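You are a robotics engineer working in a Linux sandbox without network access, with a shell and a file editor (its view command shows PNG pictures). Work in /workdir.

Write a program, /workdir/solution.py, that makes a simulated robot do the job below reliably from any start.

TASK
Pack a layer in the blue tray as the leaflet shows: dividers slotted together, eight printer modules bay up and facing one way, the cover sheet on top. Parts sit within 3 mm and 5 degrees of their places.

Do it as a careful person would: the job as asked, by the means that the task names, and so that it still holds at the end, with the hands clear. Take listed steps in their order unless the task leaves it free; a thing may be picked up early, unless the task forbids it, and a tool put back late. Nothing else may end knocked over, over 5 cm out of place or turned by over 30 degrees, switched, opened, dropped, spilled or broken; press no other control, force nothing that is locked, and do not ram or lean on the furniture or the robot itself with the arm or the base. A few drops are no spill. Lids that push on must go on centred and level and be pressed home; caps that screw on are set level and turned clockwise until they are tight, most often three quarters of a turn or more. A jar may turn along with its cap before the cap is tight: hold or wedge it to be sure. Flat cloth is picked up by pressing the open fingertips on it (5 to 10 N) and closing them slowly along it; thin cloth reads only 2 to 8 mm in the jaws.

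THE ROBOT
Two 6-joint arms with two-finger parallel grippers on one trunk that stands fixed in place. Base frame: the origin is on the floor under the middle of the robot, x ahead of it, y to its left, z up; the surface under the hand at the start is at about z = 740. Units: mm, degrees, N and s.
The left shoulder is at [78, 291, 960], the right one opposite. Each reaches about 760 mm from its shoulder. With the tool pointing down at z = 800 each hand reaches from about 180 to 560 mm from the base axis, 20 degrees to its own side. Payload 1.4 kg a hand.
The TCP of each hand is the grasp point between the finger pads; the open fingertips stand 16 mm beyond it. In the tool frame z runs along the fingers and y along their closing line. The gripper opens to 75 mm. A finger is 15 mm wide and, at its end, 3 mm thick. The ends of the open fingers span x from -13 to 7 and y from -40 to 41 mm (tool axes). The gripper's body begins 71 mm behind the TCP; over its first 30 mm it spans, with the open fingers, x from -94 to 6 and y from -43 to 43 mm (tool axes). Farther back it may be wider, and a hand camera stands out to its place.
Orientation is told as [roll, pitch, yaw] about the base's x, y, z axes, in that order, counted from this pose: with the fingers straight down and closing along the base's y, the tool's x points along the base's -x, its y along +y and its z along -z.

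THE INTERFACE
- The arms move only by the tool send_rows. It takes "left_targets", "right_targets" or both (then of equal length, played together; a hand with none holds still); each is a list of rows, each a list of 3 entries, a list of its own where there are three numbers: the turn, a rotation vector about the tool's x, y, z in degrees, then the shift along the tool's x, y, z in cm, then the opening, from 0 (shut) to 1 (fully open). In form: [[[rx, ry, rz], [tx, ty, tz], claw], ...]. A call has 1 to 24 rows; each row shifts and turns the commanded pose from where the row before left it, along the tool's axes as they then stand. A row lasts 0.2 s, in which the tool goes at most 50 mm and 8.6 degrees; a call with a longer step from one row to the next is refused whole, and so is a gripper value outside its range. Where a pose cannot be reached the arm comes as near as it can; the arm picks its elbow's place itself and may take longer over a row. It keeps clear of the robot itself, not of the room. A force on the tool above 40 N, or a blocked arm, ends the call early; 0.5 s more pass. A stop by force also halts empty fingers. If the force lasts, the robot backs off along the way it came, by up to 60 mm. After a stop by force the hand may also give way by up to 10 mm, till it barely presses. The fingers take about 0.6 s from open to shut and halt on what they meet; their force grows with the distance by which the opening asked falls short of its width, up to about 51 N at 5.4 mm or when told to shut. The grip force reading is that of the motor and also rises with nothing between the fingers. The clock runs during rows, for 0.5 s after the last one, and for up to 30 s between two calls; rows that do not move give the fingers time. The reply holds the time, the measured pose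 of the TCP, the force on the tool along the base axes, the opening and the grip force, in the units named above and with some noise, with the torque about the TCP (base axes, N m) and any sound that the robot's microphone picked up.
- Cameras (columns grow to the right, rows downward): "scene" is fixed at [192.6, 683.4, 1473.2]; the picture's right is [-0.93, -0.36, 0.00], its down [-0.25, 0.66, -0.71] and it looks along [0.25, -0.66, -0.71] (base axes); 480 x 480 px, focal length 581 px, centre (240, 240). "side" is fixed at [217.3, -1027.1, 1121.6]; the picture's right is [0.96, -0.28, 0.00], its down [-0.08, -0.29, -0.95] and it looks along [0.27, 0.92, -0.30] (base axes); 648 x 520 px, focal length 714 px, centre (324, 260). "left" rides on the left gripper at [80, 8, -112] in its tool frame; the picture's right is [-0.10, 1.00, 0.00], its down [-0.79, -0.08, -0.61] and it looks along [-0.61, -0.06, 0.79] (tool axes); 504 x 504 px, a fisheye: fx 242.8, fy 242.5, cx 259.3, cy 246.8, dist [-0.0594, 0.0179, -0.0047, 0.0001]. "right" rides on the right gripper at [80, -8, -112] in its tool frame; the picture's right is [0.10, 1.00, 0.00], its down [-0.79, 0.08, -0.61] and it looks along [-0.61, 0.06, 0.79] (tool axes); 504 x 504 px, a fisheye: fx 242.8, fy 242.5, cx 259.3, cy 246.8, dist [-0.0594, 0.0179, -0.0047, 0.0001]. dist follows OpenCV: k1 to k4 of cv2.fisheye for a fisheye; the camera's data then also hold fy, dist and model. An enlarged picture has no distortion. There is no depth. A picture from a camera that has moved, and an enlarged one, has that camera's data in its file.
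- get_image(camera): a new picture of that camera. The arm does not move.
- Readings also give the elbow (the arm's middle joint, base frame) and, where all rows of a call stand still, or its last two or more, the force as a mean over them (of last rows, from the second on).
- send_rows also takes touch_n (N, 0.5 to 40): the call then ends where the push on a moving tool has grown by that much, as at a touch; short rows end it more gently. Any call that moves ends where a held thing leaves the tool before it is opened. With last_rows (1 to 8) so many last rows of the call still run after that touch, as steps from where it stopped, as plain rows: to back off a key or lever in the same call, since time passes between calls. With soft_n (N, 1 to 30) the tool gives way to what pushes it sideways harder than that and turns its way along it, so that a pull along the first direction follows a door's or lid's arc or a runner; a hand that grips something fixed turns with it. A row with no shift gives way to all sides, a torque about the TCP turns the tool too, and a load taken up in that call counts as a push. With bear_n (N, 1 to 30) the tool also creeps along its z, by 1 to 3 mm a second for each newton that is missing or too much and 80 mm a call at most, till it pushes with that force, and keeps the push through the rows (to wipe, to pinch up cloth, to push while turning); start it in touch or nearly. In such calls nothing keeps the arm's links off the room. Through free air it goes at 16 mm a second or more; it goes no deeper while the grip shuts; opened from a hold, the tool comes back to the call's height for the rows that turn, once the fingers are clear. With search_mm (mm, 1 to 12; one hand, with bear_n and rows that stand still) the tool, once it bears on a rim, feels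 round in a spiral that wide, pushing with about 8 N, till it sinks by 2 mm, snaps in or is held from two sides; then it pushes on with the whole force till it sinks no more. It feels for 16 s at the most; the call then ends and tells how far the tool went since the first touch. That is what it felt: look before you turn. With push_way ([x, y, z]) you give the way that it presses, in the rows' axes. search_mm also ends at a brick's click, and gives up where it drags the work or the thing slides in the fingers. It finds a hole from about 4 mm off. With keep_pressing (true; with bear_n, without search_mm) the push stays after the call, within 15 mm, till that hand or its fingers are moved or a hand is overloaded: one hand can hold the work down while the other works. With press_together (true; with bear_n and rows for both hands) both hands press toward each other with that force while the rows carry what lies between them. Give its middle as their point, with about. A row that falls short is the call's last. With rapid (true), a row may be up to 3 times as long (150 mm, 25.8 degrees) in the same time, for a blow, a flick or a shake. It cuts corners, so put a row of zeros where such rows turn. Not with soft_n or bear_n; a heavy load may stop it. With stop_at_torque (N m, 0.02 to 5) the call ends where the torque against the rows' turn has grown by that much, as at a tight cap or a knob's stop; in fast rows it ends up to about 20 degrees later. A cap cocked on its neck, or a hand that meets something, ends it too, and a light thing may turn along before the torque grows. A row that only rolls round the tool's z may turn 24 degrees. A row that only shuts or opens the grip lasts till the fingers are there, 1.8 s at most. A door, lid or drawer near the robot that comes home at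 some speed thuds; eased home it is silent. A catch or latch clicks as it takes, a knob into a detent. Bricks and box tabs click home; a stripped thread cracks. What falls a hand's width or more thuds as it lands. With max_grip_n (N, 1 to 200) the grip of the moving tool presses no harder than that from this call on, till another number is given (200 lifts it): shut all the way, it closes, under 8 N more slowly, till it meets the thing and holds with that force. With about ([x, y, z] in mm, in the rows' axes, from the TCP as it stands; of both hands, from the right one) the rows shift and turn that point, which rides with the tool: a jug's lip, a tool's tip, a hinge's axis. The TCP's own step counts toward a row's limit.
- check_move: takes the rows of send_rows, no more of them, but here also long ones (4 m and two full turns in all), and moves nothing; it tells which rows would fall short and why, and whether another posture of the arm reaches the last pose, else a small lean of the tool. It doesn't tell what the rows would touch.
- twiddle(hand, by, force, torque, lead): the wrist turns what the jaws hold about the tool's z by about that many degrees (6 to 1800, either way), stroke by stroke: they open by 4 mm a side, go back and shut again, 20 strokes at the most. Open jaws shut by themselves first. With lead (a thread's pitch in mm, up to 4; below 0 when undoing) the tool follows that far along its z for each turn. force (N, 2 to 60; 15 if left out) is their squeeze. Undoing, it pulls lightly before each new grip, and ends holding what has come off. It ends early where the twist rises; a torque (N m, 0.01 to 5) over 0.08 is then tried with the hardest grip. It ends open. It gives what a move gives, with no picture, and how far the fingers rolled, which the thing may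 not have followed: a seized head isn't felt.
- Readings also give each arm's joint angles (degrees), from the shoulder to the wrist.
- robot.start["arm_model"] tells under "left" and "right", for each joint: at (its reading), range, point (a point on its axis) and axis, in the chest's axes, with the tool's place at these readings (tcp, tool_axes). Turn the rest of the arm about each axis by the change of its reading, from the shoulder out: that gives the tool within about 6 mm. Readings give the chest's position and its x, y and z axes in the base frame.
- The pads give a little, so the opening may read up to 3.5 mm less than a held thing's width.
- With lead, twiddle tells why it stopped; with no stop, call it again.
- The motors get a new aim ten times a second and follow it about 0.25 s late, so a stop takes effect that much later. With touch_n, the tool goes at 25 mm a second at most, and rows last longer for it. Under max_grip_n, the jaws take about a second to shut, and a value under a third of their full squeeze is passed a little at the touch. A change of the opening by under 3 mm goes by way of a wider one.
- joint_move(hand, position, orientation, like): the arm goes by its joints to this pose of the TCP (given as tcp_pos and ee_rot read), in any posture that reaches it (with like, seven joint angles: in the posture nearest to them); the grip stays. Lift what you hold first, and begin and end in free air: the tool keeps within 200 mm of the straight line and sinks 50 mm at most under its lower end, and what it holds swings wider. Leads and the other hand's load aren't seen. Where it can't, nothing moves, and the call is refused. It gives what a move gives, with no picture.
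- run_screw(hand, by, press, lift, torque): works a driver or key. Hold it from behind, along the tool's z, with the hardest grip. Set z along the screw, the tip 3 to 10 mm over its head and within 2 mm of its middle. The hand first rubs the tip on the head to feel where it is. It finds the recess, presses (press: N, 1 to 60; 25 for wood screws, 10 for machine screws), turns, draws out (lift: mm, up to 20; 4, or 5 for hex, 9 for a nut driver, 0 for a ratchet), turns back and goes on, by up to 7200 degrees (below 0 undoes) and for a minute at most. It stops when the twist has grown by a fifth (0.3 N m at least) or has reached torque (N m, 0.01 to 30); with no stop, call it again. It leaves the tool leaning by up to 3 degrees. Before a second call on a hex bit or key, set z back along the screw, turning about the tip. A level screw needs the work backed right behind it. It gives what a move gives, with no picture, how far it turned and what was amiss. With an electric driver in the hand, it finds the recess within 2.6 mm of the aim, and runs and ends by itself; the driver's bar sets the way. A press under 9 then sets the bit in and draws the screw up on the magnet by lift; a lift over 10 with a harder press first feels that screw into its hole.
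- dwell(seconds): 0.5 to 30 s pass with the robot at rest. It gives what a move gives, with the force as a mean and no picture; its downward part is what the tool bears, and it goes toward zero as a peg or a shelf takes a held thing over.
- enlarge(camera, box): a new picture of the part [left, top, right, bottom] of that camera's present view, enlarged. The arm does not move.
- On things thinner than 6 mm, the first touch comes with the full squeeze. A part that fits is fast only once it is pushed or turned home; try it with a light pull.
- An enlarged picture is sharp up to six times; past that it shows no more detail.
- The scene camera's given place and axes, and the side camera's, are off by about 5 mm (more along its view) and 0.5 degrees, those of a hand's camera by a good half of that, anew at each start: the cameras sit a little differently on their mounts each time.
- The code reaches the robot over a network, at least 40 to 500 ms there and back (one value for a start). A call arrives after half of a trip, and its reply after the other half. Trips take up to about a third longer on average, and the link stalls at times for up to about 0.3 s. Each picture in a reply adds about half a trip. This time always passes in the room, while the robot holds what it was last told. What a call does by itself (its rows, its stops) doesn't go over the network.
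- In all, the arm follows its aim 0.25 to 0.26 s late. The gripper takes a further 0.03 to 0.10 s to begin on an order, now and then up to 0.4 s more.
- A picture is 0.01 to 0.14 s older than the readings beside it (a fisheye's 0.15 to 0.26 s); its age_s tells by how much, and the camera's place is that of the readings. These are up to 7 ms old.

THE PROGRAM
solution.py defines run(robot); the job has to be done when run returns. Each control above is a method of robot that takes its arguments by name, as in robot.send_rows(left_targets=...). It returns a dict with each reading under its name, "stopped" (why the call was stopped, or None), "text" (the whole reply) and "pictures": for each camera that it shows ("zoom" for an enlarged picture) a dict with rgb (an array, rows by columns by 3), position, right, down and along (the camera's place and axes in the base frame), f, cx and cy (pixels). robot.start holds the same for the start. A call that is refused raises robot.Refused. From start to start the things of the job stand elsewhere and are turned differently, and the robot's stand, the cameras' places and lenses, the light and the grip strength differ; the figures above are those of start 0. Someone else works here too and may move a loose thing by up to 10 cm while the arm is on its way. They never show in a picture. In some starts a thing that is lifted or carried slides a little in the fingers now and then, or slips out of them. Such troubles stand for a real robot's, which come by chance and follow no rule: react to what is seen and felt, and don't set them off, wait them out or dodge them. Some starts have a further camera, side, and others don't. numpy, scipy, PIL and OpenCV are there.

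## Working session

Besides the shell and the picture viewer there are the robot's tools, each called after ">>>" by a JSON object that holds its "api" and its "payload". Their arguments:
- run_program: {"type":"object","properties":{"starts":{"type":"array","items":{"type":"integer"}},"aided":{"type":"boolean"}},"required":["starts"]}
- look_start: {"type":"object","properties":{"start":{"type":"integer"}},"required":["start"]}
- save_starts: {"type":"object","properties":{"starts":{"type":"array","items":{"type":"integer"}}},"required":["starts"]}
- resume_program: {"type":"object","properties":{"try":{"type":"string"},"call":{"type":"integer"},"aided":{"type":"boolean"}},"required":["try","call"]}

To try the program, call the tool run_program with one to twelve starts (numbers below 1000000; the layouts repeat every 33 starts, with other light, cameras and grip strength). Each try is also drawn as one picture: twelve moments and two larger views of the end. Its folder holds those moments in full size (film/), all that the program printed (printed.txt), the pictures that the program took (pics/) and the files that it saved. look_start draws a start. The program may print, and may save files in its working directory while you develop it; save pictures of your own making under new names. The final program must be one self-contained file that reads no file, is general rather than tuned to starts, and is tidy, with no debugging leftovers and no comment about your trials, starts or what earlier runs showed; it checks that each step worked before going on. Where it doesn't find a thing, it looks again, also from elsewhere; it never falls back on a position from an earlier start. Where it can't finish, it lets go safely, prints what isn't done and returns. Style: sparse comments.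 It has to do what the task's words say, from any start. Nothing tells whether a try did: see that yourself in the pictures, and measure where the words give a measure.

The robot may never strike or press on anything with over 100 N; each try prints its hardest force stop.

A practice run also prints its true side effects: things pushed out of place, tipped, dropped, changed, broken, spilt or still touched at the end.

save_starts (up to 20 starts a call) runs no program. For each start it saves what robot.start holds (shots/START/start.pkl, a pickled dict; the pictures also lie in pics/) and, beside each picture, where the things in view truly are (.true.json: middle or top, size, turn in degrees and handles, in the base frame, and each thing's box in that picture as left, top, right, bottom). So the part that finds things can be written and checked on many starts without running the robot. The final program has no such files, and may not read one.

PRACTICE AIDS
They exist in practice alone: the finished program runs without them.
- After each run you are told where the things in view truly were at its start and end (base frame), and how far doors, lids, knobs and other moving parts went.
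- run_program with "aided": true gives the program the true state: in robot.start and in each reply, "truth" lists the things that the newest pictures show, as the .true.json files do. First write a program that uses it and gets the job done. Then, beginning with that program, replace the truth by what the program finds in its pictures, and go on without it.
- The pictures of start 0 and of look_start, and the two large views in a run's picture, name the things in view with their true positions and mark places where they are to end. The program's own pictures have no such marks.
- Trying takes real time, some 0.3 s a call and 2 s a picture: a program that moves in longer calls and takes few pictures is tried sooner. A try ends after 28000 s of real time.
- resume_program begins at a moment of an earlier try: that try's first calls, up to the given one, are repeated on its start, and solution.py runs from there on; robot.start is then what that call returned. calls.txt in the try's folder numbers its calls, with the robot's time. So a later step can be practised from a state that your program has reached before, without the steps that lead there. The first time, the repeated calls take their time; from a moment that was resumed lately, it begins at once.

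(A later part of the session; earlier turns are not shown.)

```bash
cd /workdir; python3 - <<'E'
import json,pickle,numpy as np
import matplotlib
E
python3 - <<'E'
import json,pickle,numpy as np,cv2
W=330
img=np.full((5*330,7*W//1,3),255,np.uint8)
tiles=[]
for s in range(33):
    th={}
    for c in ['scene','left','right','side']:
        t=json.load(open(f'/workdir/shots/{s}/pics/000_{c}.true.json'))['things']
        for x in t: th[(x['name'],tuple(x['centre']))]=x
    im=np.full((200,330,3),255,np.uint8)
    def P(x,y): return (int(165-y*0.2),int(195-x*0.2))
    for x in th.values():
        if 'size' not in x: continue
        a=np.radians(x['yaw']);u=np.array([np.cos(a),np.sin(a)]);v=np.array([-u[1],u[0]]);c=np.array(x['centre'][:2]);sx,sy=x['size'][:2]
        pts=np.array([P(*(c+i*u*sx/2+j*v*sy/2)) for i,j in[(1,1),(1,-1),(-1,-1),(-1,1)]])
        col=(0,0,0) if 'module' in x['name'] else (255,0,0) if 'tray' in x['name'] else (0,120,200)
        if 'module' in x['name'] and x['tilt']>3: col=(0,0,255)
        cv2.polylines(im,[pts],True,col,1)
    for y in (291,-291): cv2.circle(im,P(78,y),3,(0,200,0),-1)
    cv2.putText(im,str(s),(5,15),0,0.5,(0,0,0))
    cv2.rectangle(im,(0,0),(329,199),(128,128,128))
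    tiles.append(im)
    print(s,[(int(x['centre'][0]),int(x['centre'][1]),int(x['centre'][2]),int(x['yaw']),x['tilt']) for x in th.values() if 'module' in x['name']])
tiles+= [tiles[0]*0]*2
cv2.imwrite('/workdir/layouts.png',np.vstack([np.hstack(tiles[i*5:i*5+5]) for i in range(7)]))
E
```

```text
0 [(241, 207, 760, 35, 23), (273, 86, 760, 97, 22), (348, 255, 759, 116, 0), (451, 100, 759, -11, 0), (455, 236, 759, -94, 0), (488, 339, 756, 4, 0), (607, 341, 756, 75, 0), (733, 141, 756, 114, 0)]
1 [(322, 250, 758, -2, 7), (275, 97, 756, 30, 0), (306, 364, 758, 107, 7), (441, 228, 759, -88, 0), (413, 338, 759, -96, 0), (529, 229, 759, -90, 0), (633, 356, 760, -103, 20), (712, 169, 756, 173, 0)]
2 [(186, 76, 759, -80, 0), (195, -114, 756, -81, 0), (366, 187, 756, 5, 0), (325, -36, 759, 37, 0), (405, 86, 759, -94, 0), (544, 78, 758, 162, 3), (560, 214, 756, 113, 0), (479, -48, 759, 82, 7)]
3 [(341, 348, 758, 70, 26), (353, 180, 760, 147, 21), (720, 357, 756, -18, 0), (377, 65, 756, -125, 0), (581, 344, 760, 40, 27), (588, 132, 758, 44, 3), (463, 394, 756, -71, 0), (746, 178, 756, -120, 0)]
4 [(273, 81, 756, -177, 0), (226, 344, 758, 89, 26), (492, 387, 756, -110, 0), (367, 184, 759, -89, 0), (455, 286, 759, -94, 0), (455, 184, 759, -91, 0), (317, 397, 756, 89, 0), (625, 201, 758, -33, 26)]
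5 [(351, 267, 759, -89, 0), (538, 52, 756, 105, 0), (429, 316, 760, 78, 22), (362, 165, 759, 24, 0), (527, 282, 759, -89, 0), (535, 180, 759, -86, 0), (632, 342, 758, -19, 26), (649, 189, 758, 14, 7)]
6 [(498, -18, 759, -164, 0), (344, -36, 759, -120, 0), (362, 209, 756, 12, 0), (453, 79, 759, 87, 0), (358, -147, 756, -156, 0), (527, 185, 756, 130, 0), (744, 95, 756, 11, 0), (648, -67, 758, 74, 6)]
7 [(288, 260, 760, 17, 22), (288, 134, 758, 119, 26), (382, 183, 759, 88, 0), (368, 389, 756, -179, 0), (707, 308, 756, 122, 0), (468, 195, 759, -11, 0), (553, 397, 756, 63, 0), (596, 152, 759, -91, 7)]
8 [(556, 236, 756, -169, 0), (263, -98, 756, -168, 0), (357, 197, 758, 95, 3), (355, 30, 759, -88, 0), (661, 89, 756, 133, 0), (443, 32, 759, -90, 0), (529, 135, 759, -89, 0), (531, 33, 759, -93, 0)]
9 [(290, 138, 759, -112, 0), (479, 292, 756, 167, 0), (417, 186, 759, -87, 0), (417, 84, 759, -89, 0), (505, 186, 759, -94, 0), (320, 26, 760, -151, 27), (720, 216, 756, 60, 0), (581, 62, 759, 90, 9)]
10 [(352, 268, 759, -174, 7), (346, 114, 758, 126, 26), (467, 286, 759, -87, 0), (467, 184, 759, -89, 0), (555, 225, 759, -79, 0), (768, 282, 756, -1, 0), (643, 286, 759, -90, 0), (667, 170, 759, -180, 8)]
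11 [(366, 192, 756, -102, 0), (256, 49, 759, 10, 0), (696, 124, 756, 73, 0), (267, -89, 758, -53, 3), (420, 18, 759, 149, 0), (483, -83, 757, 3, 3), (559, 164, 756, 169, 0), (635, -4, 756, 148, 0)]
12 [(318, -68, 756, -11, 0), (329, 34, 759, -93, 0), (386, 234, 756, 134, 0), (417, 34, 759, -89, 0), (505, 136, 759, -94, 0), (505, 34, 759, -91, 0), (706, 49, 756, 118, 0), (636, 252, 756, 102, 0)]
13 [(225, 261, 758, 98, 26), (356, 147, 759, 42, 0), (367, 253, 759, 170, 0), (473, 122, 759, 117, 0), (479, 274, 759, -163, 0), (758, 164, 756, 175, 0), (356, 350, 756, -179, 0), (610, 144, 758, -29, 3)]
14 [(223, 56, 756, 6, 0), (227, 151, 760, -100, 20), (230, 356, 758, -123, 3), (317, 184, 759, -89, 0), (648, 288, 756, -166, 0), (475, 217, 759, -65, 0), (447, 389, 756, -67, 0), (615, 175, 756, 164, 0)]
15 [(366, 72, 759, -116, 0), (356, -99, 756, 32, 0), (459, 138, 759, -86, 0), (462, 36, 759, -88, 0), (586, 147, 759, 76, 0), (559, 8, 759, -54, 6), (753, 37, 756, 55, 0), (746, 207, 756, 96, 0)]
16 [(272, 121, 759, -94, 0), (272, 19, 759, -92, 0), (360, 122, 759, -87, 0), (360, 20, 759, -89, 0), (324, 247, 756, -175, 0), (454, 51, 759, -79, 0), (585, 121, 758, -87, 26), (536, 21, 759, -93, 0)]
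17 [(355, 159, 759, 177, 8), (379, 34, 759, -93, 0), (625, 260, 756, -145, 0), (467, 34, 759, -89, 0), (360, -129, 756, 43, 0), (496, 187, 758, 123, 4), (611, 102, 759, -52, 0), (744, 99, 756, 168, 0)]
18 [(264, 177, 759, -23, 0), (256, -46, 756, 171, 0), (407, 229, 759, -16, 0), (274, 295, 758, 167, 3), (525, 359, 756, 146, 0), (397, 337, 756, 14, 0), (651, 216, 756, -117, 0), (546, 178, 759, -86, 0)]
19 [(308, 85, 759, 100, 0), (304, -155, 756, 101, 0), (568, 141, 760, -33, 27), (365, -34, 759, 114, 0), (511, -1, 759, -9, 0), (346, 199, 756, -171, 0), (759, 57, 756, 127, 0), (621, -23, 760, -158, 20)]
20 [(311, 359, 756, -93, 0), (250, 68, 758, -122, 3), (252, 197, 760, 164, 20), (367, 134, 759, -89, 0), (601, 335, 756, 102, 0), (479, 167, 759, 95, 0), (684, 197, 756, -137, 0), (475, 283, 760, -60, 23)]
21 [(367, 394, 756, 44, 0), (215, 167, 759, -38, 0), (242, 345, 758, -83, 4), (469, 399, 756, 79, 0), (405, 286, 759, -94, 0), (405, 184, 759, -91, 0), (613, 328, 756, 109, 0), (513, 190, 759, 126, 0)]
22 [(227, 295, 756, 126, 0), (228, 83, 759, -93, 0), (317, 184, 759, -88, 0), (316, 82, 759, -90, 0), (474, 323, 756, -171, 0), (550, 114, 758, 165, 3), (415, 183, 759, 36, 0), (215, -31, 756, -155, 0)]
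23 [(295, 350, 756, -110, 0), (349, 125, 759, -159, 0), (367, 236, 759, -87, 0), (525, 96, 760, 93, 21), (481, 342, 756, 3, 0), (455, 134, 759, -91, 0), (584, 239, 760, -24, 23), (466, 225, 759, -170, 0)]
24 [(378, 328, 756, 180, 0), (239, 289, 758, -68, 4), (421, 145, 759, -88, 0), (491, 365, 756, 26, 0), (455, 236, 759, -94, 0), (252, -12, 756, 86, 0), (689, 164, 756, -145, 0), (304, 134, 759, -94, 0)]
25 [(285, 135, 759, 149, 0), (320, -27, 759, -57, 0), (376, 98, 759, -90, 0), (475, 190, 756, 103, 0), (464, 92, 759, -97, 0), (458, -9, 759, -94, 0), (583, 123, 760, 56, 22), (535, -50, 758, 72, 7)]
26 [(329, 295, 759, 12, 0), (239, 159, 760, 152, 23), (269, 395, 756, -157, 0), (367, 184, 759, -89, 0), (471, 267, 759, 13, 0), (517, 147, 758, -80, 6), (601, 335, 758, 55, 3), (705, 238, 756, -166, 0)]
27 [(302, 15, 759, 157, 10), (316, -85, 760, 53, 20), (375, 134, 758, -112, 3), (417, -38, 759, -85, 0), (496, 71, 759, -89, 0), (504, -31, 759, -86, 0), (758, 32, 756, -51, 0), (582, 12, 759, 101, 0)]
28 [(350, 247, 758, -87, 3), (351, 50, 760, -155, 22), (463, 306, 756, -177, 0), (655, 79, 759, 113, 0), (551, 182, 759, -94, 0), (494, 53, 759, -32, 0), (697, 262, 756, 178, 0), (565, 290, 756, 164, 0)]
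29 [(342, 126, 759, 35, 0), (235, 130, 760, 23, 23), (230, 227, 760, 126, 27), (264, 14, 756, -17, 0), (454, 299, 758, -5, 26), (458, 92, 758, 71, 5), (663, 332, 756, -37, 0), (575, 138, 758, 169, 6)]
30 [(342, 311, 758, -11, 26), (350, 204, 758, -156, 7), (658, 125, 759, -103, 0), (379, 17, 756, -159, 0), (477, 166, 759, 89, 0), (555, 134, 759, -91, 0), (712, 355, 756, -47, 0), (766, 171, 756, -36, 0)]
31 [(190, 126, 758, -20, 5), (216, 233, 756, 166, 0), (384, 190, 760, 31, 27), (302, -10, 760, 92, 21), (214, -92, 756, -178, 0), (360, 82, 759, -160, 0), (549, 140, 760, -63, 27), (500, -2, 759, -165, 0)]
32 [(399, 178, 759, -23, 0), (520, 188, 759, 166, 0), (417, 286, 759, -87, 0), (624, 263, 760, -3, 21), (505, 286, 759, -94, 0), (449, 400, 756, 93, 0), (546, 413, 756, 104, 0), (303, 68, 756, 80, 0)]Traceback (most recent call last):
  File "<stdin>", line 2, in <module>
ModuleNotFoundError: No module named 'matplotlib'
```

View /workdir/layouts.png

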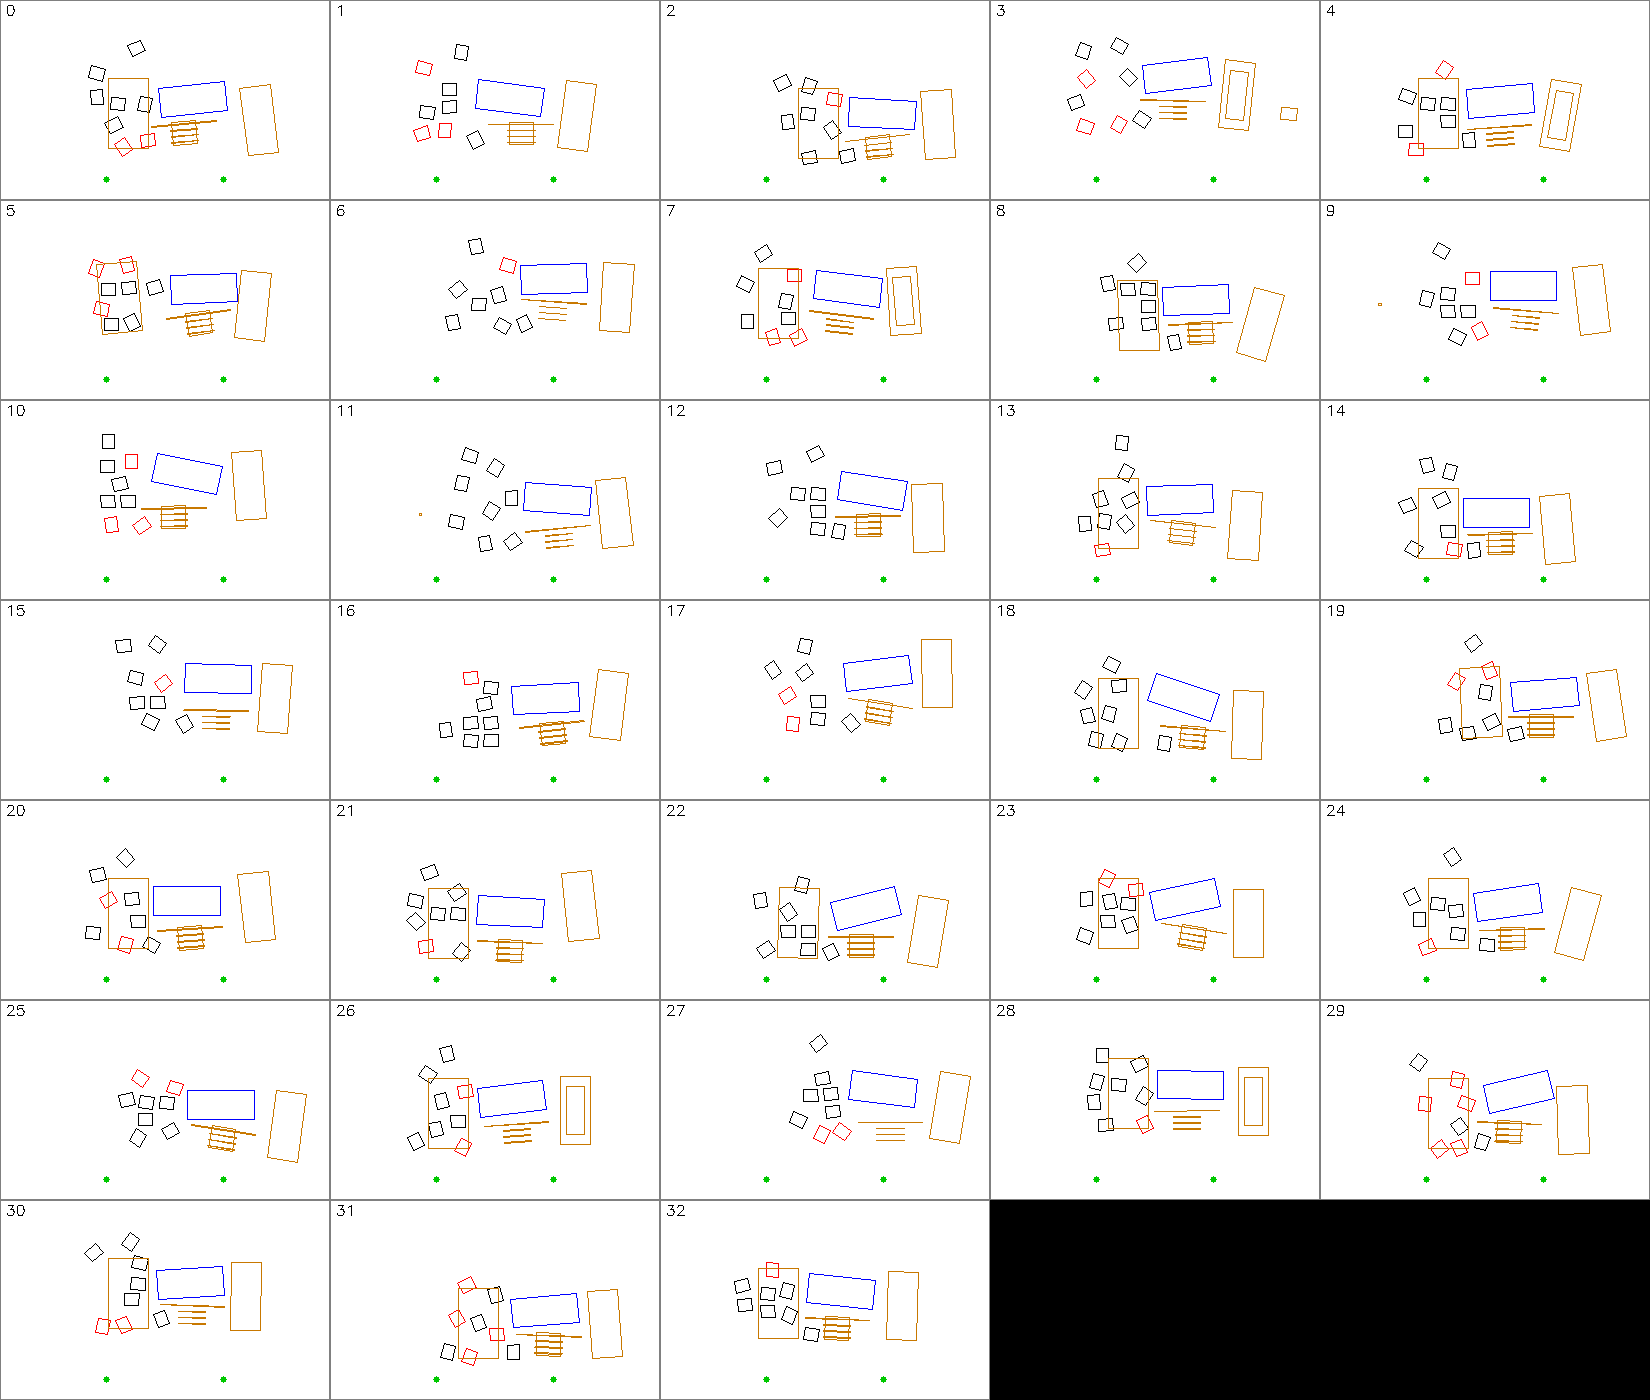

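```bash
cd /workdir; cat > solution.py <<'E'
import numpy as np, pickle
from PIL import Image
def run(robot):
    for i,(c,b) in enumerate([("scene",[20,0,220,200]),("side",[400,110,648,390]),("scene",[20,0,130,110]),("scene",[110,0,220,110]),("scene",[70,90,180,200]),("scene",[130,40,230,140]),("side",[130,250,440,400]),("scene",[10,320,170,420]),("scene",[280,260,370,390]),("side",[100,200,300,310])]):
        r=robot.enlarge(camera=c,box=b)
        p=r['pictures']['zoom']
        print(i,r['text'],{k:(v if k!='rgb' else v.shape) for k,v in p.items()})
    print(robot.start.get('truth'))
E
```

```text
(no output)
```

>>> {"api": "run_program", "payload": {"starts": [0], "aided": true}}

```text
start 0: the program ran to its end; ended at 4 s after 10 calls; force stops 0; side effects: none; picture: runs/003_start0/film.png
truly, at the start (base frame, mm): blue layer tray middle [477.0, -142.0, 751.0], turned 96.0 degrees; long divider middle [355.0, -94.0, 756.0], turned -85.0 degrees; short divider middle [325.0, -96.0, 756.0], turned -85.0 degrees; short divider middle [296.0, -99.0, 756.0], turned -85.0 degrees; short divider middle [266.0, -101.0, 756.0], turned -85.0 degrees; finished printer module middle [241.0, 207.0, 760.0], turned 35.0 degrees; finished printer module middle [273.0, 86.0, 760.0], turned 97.0 degrees; finished printer module middle [348.0, 255.0, 759.0], turned 116.0 degrees; finished printer module middle [451.0, 100.0, 759.0], turned -11.0 degrees; finished printer module middle [455.0, 236.0, 759.0], turned -94.0 degrees; finished printer module middle [488.0, 339.0, 756.0], turned 4.0 degrees; finished printer module middle [607.0, 341.0, 756.0], turned 75.0 degrees; finished printer module middle [733.0, 141.0, 756.0], turned 114.0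 degrees; cover sheet middle [374.0, -471.0, 776.0], turned 7.0 degrees; divider rack middle [310.0, -97.0, 746.0], turned -85.0 degrees; feed card middle [410.0, 185.0, 741.0], turned -90.0 degrees
truly, at the end (base frame, mm): blue layer tray middle [477.0, -142.0, 751.0], turned 96.0 degrees; long divider middle [355.0, -94.0, 756.0], turned -85.0 degrees; short divider middle [325.0, -96.0, 756.0], turned -85.0 degrees; short divider middle [296.0, -99.0, 756.0], turned -85.0 degrees; short divider middle [266.0, -101.0, 756.0], turned -85.0 degrees; finished printer module middle [241.0, 207.0, 760.0], turned 35.0 degrees; finished printer module middle [273.0, 86.0, 760.0], turned 97.0 degrees; finished printer module middle [348.0, 255.0, 759.0], turned 116.0 degrees; finished printer module middle [451.0, 100.0, 759.0], turned -11.0 degrees; finished printer module middle [455.0, 236.0, 759.0], turned -94.0 degrees; finished printer module middle [488.0, 339.0, 756.0], turned 4.0 degrees; finished printer module middle [607.0, 341.0, 756.0], turned 75.0 degrees; finished printer module middle [733.0, 141.0, 756.0], turned 114.0 degrees; cover sheet middle [374.0, -471.0, 776.0], turned 7.0 degrees; divider rack middle [310.0, -97.0, 746.0], turned -85.0 degrees; feed card middle [410.0, 185.0, 741.0], turned -90.0 degrees
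, -0.9544]), 'along': array([ 0.2712,  0.915 , -0.2987]), 'f': 2314.5, 'cx': 725.8, 'cy': 276.2, 'age_s': 0.081, 'rgb': (520, 648, 3)}
[{'name': 'blue layer tray', 'centre': [477.0, -142.0, 751.0], 'size': [331.0, 143.0, 22.0], 'yaw': 96.0, 'tilt': 0, 'foot_top_z': [740.0, 762.0]}, {'name': 'long divider', 'centre': [355.0, -94.0, 756.0], 'size': [324.0, 3.0, 22.0], 'yaw': -85.0, 'tilt': 0, 'foot_top_z': [745.0, 767.0]}, {'name': 'short divider', 'centre': [325.0, -96.0, 756.0], 'size': [136.0, 3.0, 22.0], 'yaw': -85.0, 'tilt': 0, 'foot_top_z': [745.0, 767.0]}, {'name': 'short divider', 'centre': [296.0, -99.0, 756.0], 'size': [136.0, 3.0, 22.0], 'yaw': -85.0, 'tilt': 0, 'foot_top_z': [745.0, 767.0]}, {'name': 'short divider', 'centre': [266.0, -101.0, 756.0], 'size': [136.0, 3.0, 22.0], 'yaw': -85.0, 'tilt': 0, 'foot_top_z': [745.0, 767.0]}, {'name': 'finished printer module', 'centre': [241.0, 207.0, 760.0], 'size': [71.0, 60.0, 32.0], 'yaw': 35.0, 'tilt': 23, 'foot_top_z': [732.0, 788.0]}, {'name': 'finished printer module', 'centre': [273.0, 86.0, 760.0], 'size': [71.0, 60.0, 32.0], 'yaw': 97.0, 'tilt': 22, 'foot_top_z': [732.0, 787.0]}, {'name': 'finished printer module', 'centre': [348.0, 255.0, 759.0], 'size': [71.0, 60.0, 32.0], 'yaw': 116.0, 'tilt': 0, 'foot_top_z': [743.0, 775.0]}, {'name': 'finished printer module', 'centre': [451.0, 100.0, 759.0], 'size': [71.0, 60.0, 32.0], 'yaw': -11.0, 'tilt': 0, 'foot_top_z': [743.0, 775.0]}, {'name': 'finished printer module', 'centre': [455.0, 236.0, 759.0], 'size': [71.0, 60.0, 32.0], 'yaw': -94.0, 'tilt': 0, 'foot_top_z': [743.0, 775.0]}, {'name': 'finished printer module', 'centre': [488.0, 339.0, 756.0], 'size': [71.0, 60.0, 32.0], 'yaw': 4.0, 'tilt': 0, 'foot_top_z': [740.0, 772.0]}, {'name': 'finished printer module',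 'centre': [607.0, 341.0, 756.0], 'size': [71.0, 60.0, 32.0], 'yaw': 75.0, 'tilt': 0, 'foot_top_z': [740.0, 772.0]}, {'name': 'finished printer module', 'centre': [733.0, 141.0, 756.0], 'size': [71.0, 60.0, 32.0], 'yaw': 114.0, 'tilt': 0, 'foot_top_z': [740.0, 772.0]}, {'name': 'cover sheet', 'centre': [374.0, -471.0, 776.0], 'size': [340.0, 152.0, 3.0], 'yaw': 7.0, 'tilt': 0, 'foot_top_z': [775.0, 778.0]}, {'name': 'divider rack', 'centre': [310.0, -97.0, 746.0], 'size': [120.0, 112.0, 13.0], 'yaw': -85.0, 'tilt': 0, 'foot_top_z': [740.0, 753.0]}, {'name': 'feed card', 'centre': [410.0, 185.0, 741.0], 'size': [200.0, 350.0, 3.0], 'yaw': -90.0, 'tilt': 0, 'foot_top_z': [740.0, 743.0]}]
```

```bash
cd /workdir; ls runs/003_start0 runs/003_start0/*/; head -c 1500 runs/003_start0/printed.txt; cat runs/003_start0/calls.txt
```

```text
runs/003_start0:
calls.txt
film
film.png
pics
printed.txt
solution.py

runs/003_start0/film/:
00_0s.png
01_0s.png
02_0s.png
03_0s.png
04_0s.png
05_0s.png
06_4s.png
07_4s.png
08_4s.png
09_4s.png
10_4s.png
11_4s.png

runs/003_start0/pics/:
000_left.json
000_left.png
000_right.json
000_right.png
000_scene.json
000_scene.png
000_side.json
000_side.png
001_zoom.json
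001_zoom.png
002_zoom.json
002_zoom.png
003_zoom.json
003_zoom.png
004_zoom.json
004_zoom.png
005_zoom.json
005_zoom.png
006_zoom.json
006_zoom.png
007_zoom.json
007_zoom.png
008_zoom.json
008_zoom.png
009_zoom.json
009_zoom.png
010_zoom.json
010_zoom.png
0 2.40 times; it has an f, cx and cy of its own {'position': array([ 192.6,  683.4, 1473.2]), 'right': array([-0.9338, -0.3578,  0.    ]), 'down': array([-0.2533,  0.661 , -0.7064]), 'along': array([ 0.2527, -0.6596, -0.7079]), 'f': 1393.5, 'cx': 528.0, 'cy': 576.0, 'age_s': 0.092, 'rgb': (480, 480, 3)}
1 1.86 times; it has an f, cx and cy of its own {'position': array([  217.3, -1027.1,  1121.6]), 'right': array([ 0.9588, -0.2842,  0.    ]), 'down': array([-0.0849, -0.2863, -0.9544]), 'along': array([ 0.2712,  0.915 , -0.2987]), 'f': 1326.6, 'cx': 46.3, 'cy': 278.6, 'age_s': 0.091, 'rgb': (520, 648, 3)}
2 4.36 times; it has an f, cx and cy of its own {'position': array([ 192.6,  683.4, 1473.2]), 'right': array([-0.9338, -0.3578,  0.    ]), 'down': array([-0.2533,  0.661 , -0.7064]), 'along': array([ 0.2527, -0.6596, -0.7079]), 'f': 2533.6, 'cx': 960.0, 'cy': 1047.3, 'age_s': 0.103, 'rgb': (480, 480, 3)}
3 4.36 times; it has an f, cx and cy of its own {'position': array([ 192.6,  683.4, 1473.2]), 'right': array([-0.9338, -0.3578,  0.    ]), 'down': array([-0.2533,  0.661 , -0.7064]), 'along': array([ 0.2527, -0.6596, -0.7079]), 'f': 2533.6, 'cx': 567.3, 'cy': 1047.3, 'age_s': 0.111, 'rgb': (480, 480, 3)}
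4 4.36 times; it has an f, cx and cy of its own {'position': array([ 192.6,  683.4, 1473.2]), 'right': array([-0.9338, -0.3578,  0.    ]), 'down': array([-0.2533,  0.661 , -0.7064]), 'along': array([ 0.2527, -0.6596, -0.7079]), 'f': 2533.6, 'cx': 741.8, 'cy': 654.5, 'age_s': 1 0.2 s enlarge
2 0.6 s enlarge
3 0.9 s enlarge
4 1.3 s enlarge
5 1.7 s enlarge
6 2.0 s enlarge
7 2.4 s enlarge
8 2.7 s enlarge
9 3.1 s enlarge
10 3.5 s enlarge
```

View /workdir/runs/003_start0/film.png

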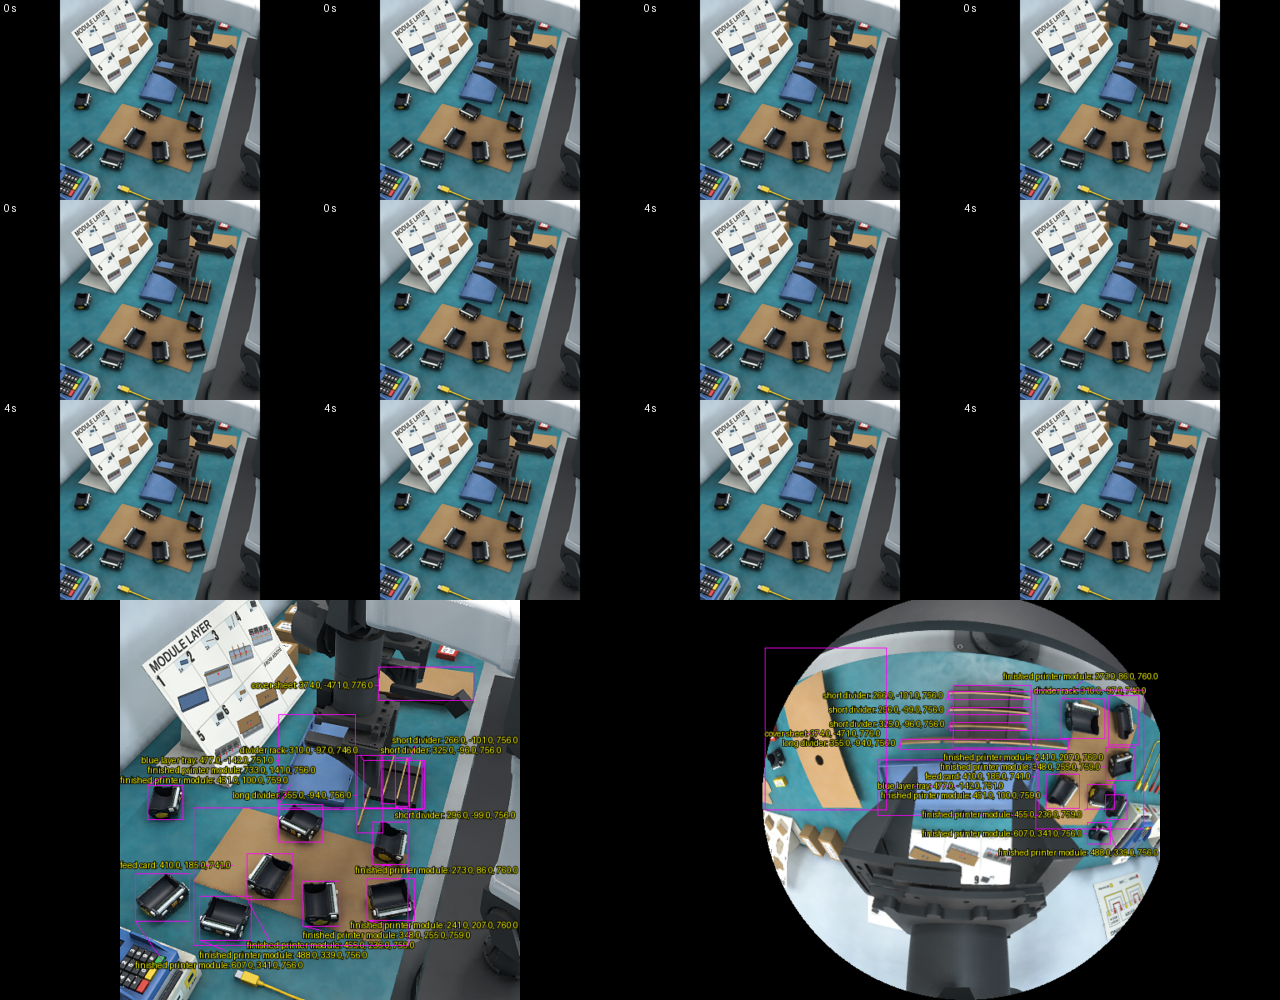

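```bash
cd /workdir; cat > mont.py <<'E'
import sys,cv2,numpy as np
def mont(out,files,cols=3,h=None):
    ims=[cv2.imread(f) if isinstance(f,str) else f for f in files]
    if h: ims=[cv2.resize(i,(int(i.shape[1]*h/i.shape[0]),h),interpolation=cv2.INTER_AREA if h<i.shape[0] else cv2.INTER_CUBIC) for i in ims]
    H=max(i.shape[0] for i in ims);W=max(i.shape[1] for i in ims)
    ims=[np.pad(i,((0,H-i.shape[0]),(0,W-i.shape[1]),(0,0))) for i in ims]
    while len(ims)%cols: ims.append(ims[0]*0)
    cv2.imwrite(out,np.vstack([np.hstack(ims[i:i+cols]) for i in range(0,len(ims),cols)]))
if __name__=='__main__':
    mont(sys.argv[1],sys.argv[4:],int(sys.argv[2]),int(sys.argv[3]))
E
P=runs/003_start0/pics; python3 mont.py m.png 3 0 $P/001_zoom.png $P/003_zoom.png $P/004_zoom.png $P/005_zoom.png $P/006_zoom.png $P/009_zoom.png;  python3 mont.py m2.png 2 0 $P/002_zoom.png $P/007_zoom.png $P/008_zoom.png $P/010_zoom.png
```

```text
(no output)
```

View /workdir/m.png

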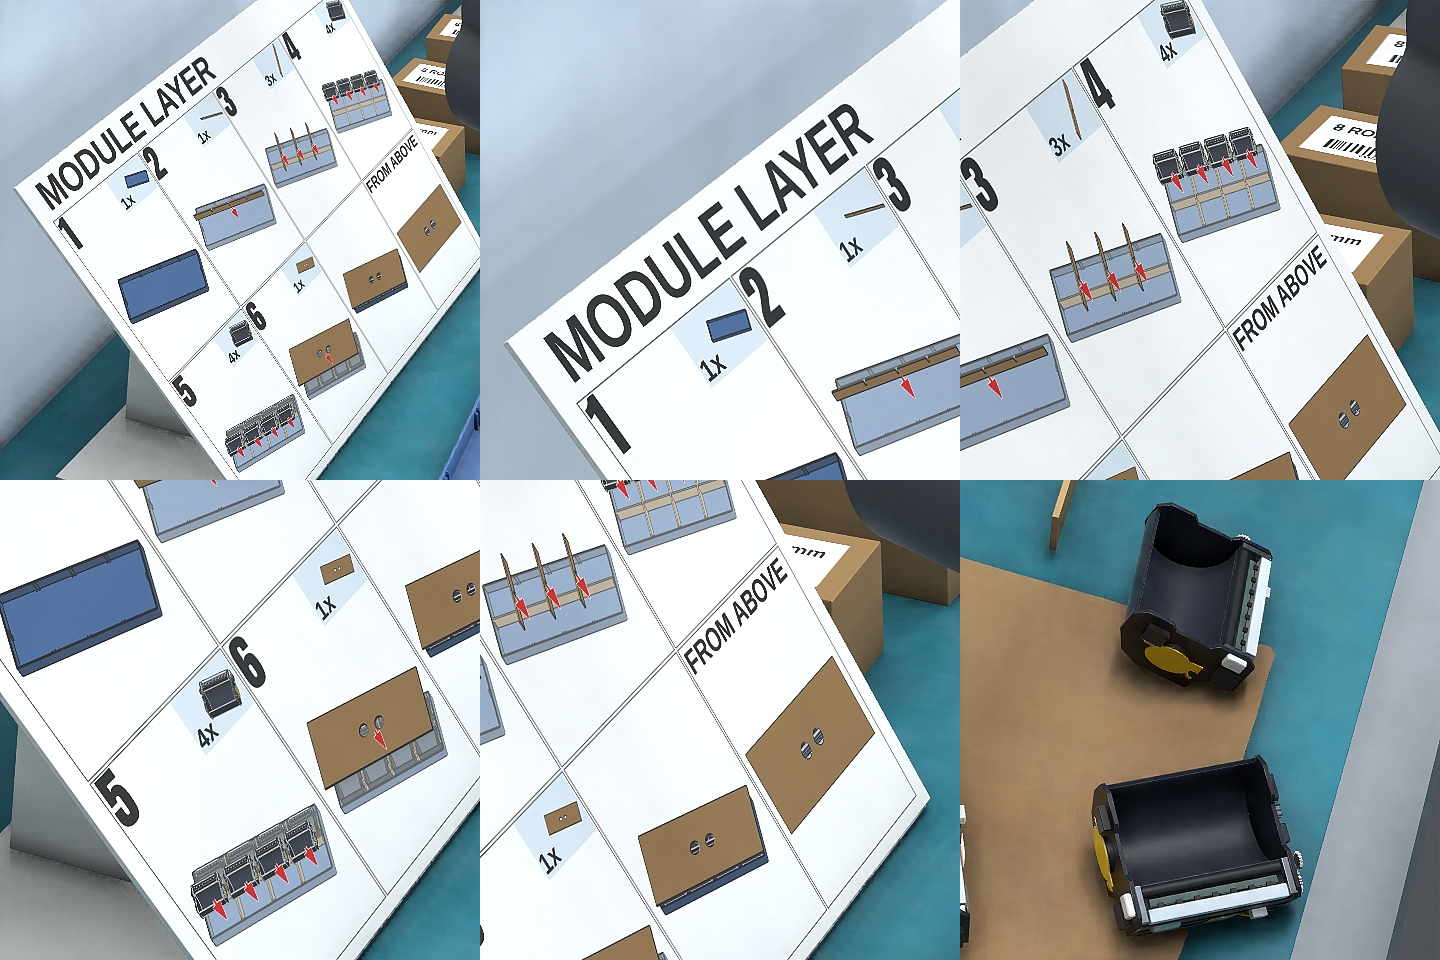

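View /workdir/m2.png

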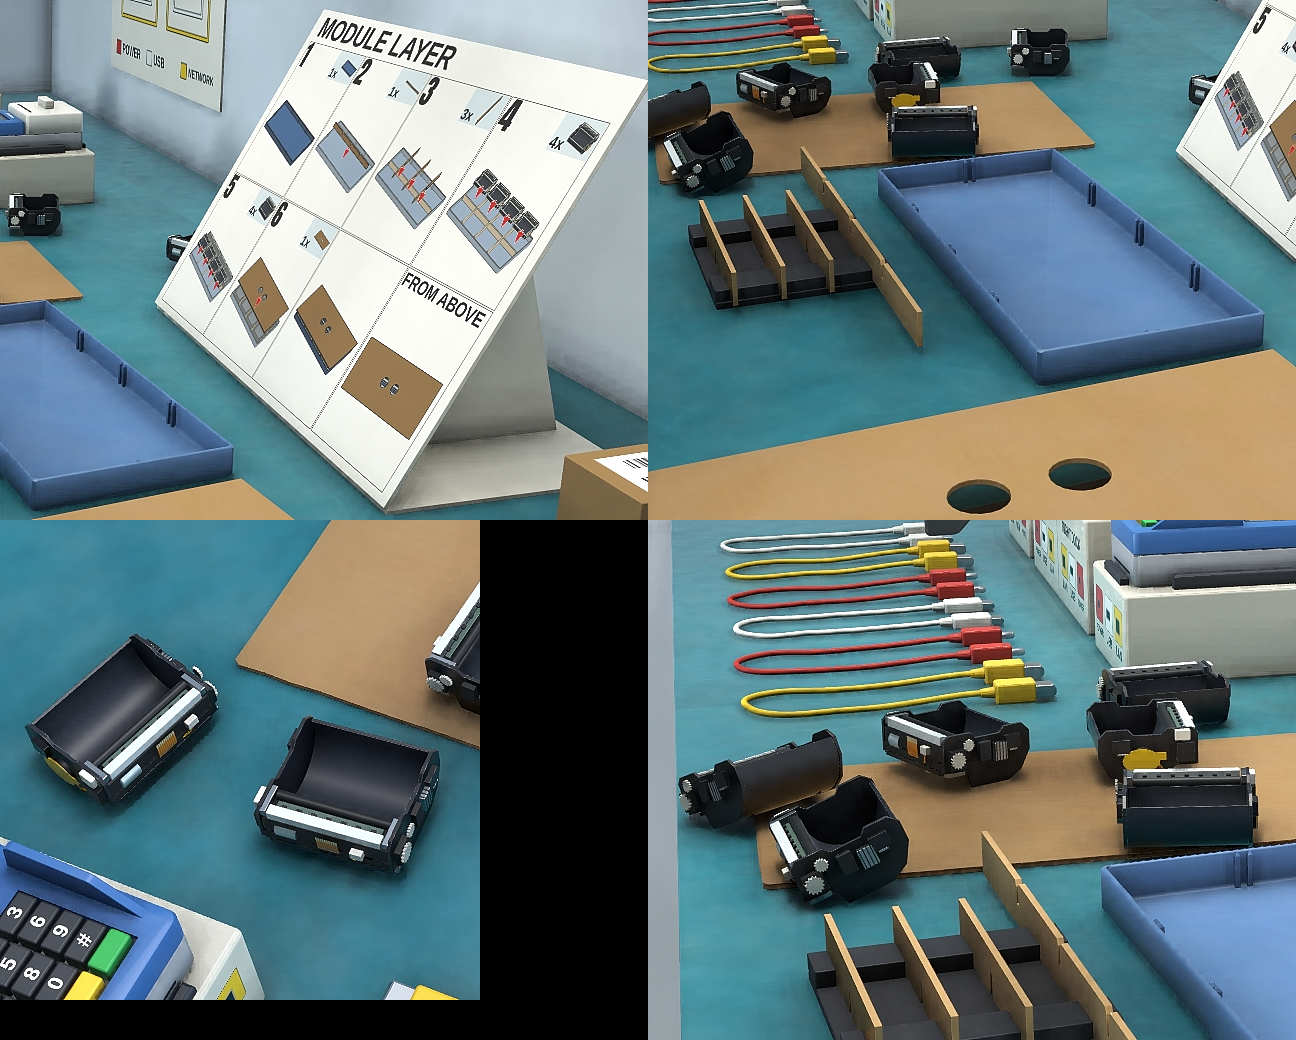

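```bash
cd /workdir; python3 mont.py m.png 4 380 $(for s in 1 3 6 9 10 17 25 31; do echo shots/$s/pics/000_scene.png; done) $(for s in 3 10 17 31; do echo shots/$s/pics/000_right.png; done)
cat > solution.py <<'E'
import numpy as np, pickle, time, os
def run(robot):
    print(os.getcwd(), [a for a in dir(robot) if not a.startswith('_')])
    def go(**k):
        t=time.time(); r=robot.send_rows(**k); print('--',k.keys(), round(time.time()-t,2), list(r['pictures'])); print(r['text']); return r
    r=go(right_targets=[[[0,0,0],[-2,0,0],1]]*4)
    print(r.keys())
    def s(r): print(r['clock'],r['right_tcp_pos'],r['right_ee_rot'],r['right_force'],r['right_joint angles'],r['right_width'],r['stopped'])
    for i in range(3): s(robot.send_rows(right_targets=[[[0,0,0],[0,0,0],1]]))
    for i in range(8): s(robot.send_rows(right_targets=[[[0,0,0],[0.1,0,0],1]]))
    for i in range(8): s(robot.send_rows(right_targets=[[[0,0,0],[0,0.1,0],1]]))
    for i in range(8): s(robot.send_rows(right_targets=[[[0,0,0],[0,-0.1,0],1]]))
    for i in range(8): s(robot.send_rows(right_targets=[[[0,0,0],[0,0,0.1],1]]))
    for i in range(8): s(robot.send_rows(right_targets=[[[0,0,0],[0,0,-0.1],1]]))
    t=time.time();r=robot.get_image(camera='right');print(time.time()-t,r['text'],r.keys())
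    t=time.time();r=robot.enlarge(camera='right',box=[130,130,380,380]);print(time.time()-t,r['text'],{k:v for k,v in r['pictures']['zoom'].items() if k!='rgb'})
    r=robot.check_move(right_targets=[[[0,0,0],[-30,0,0],1]]);print(r)
E
```

```text
(no output)
```

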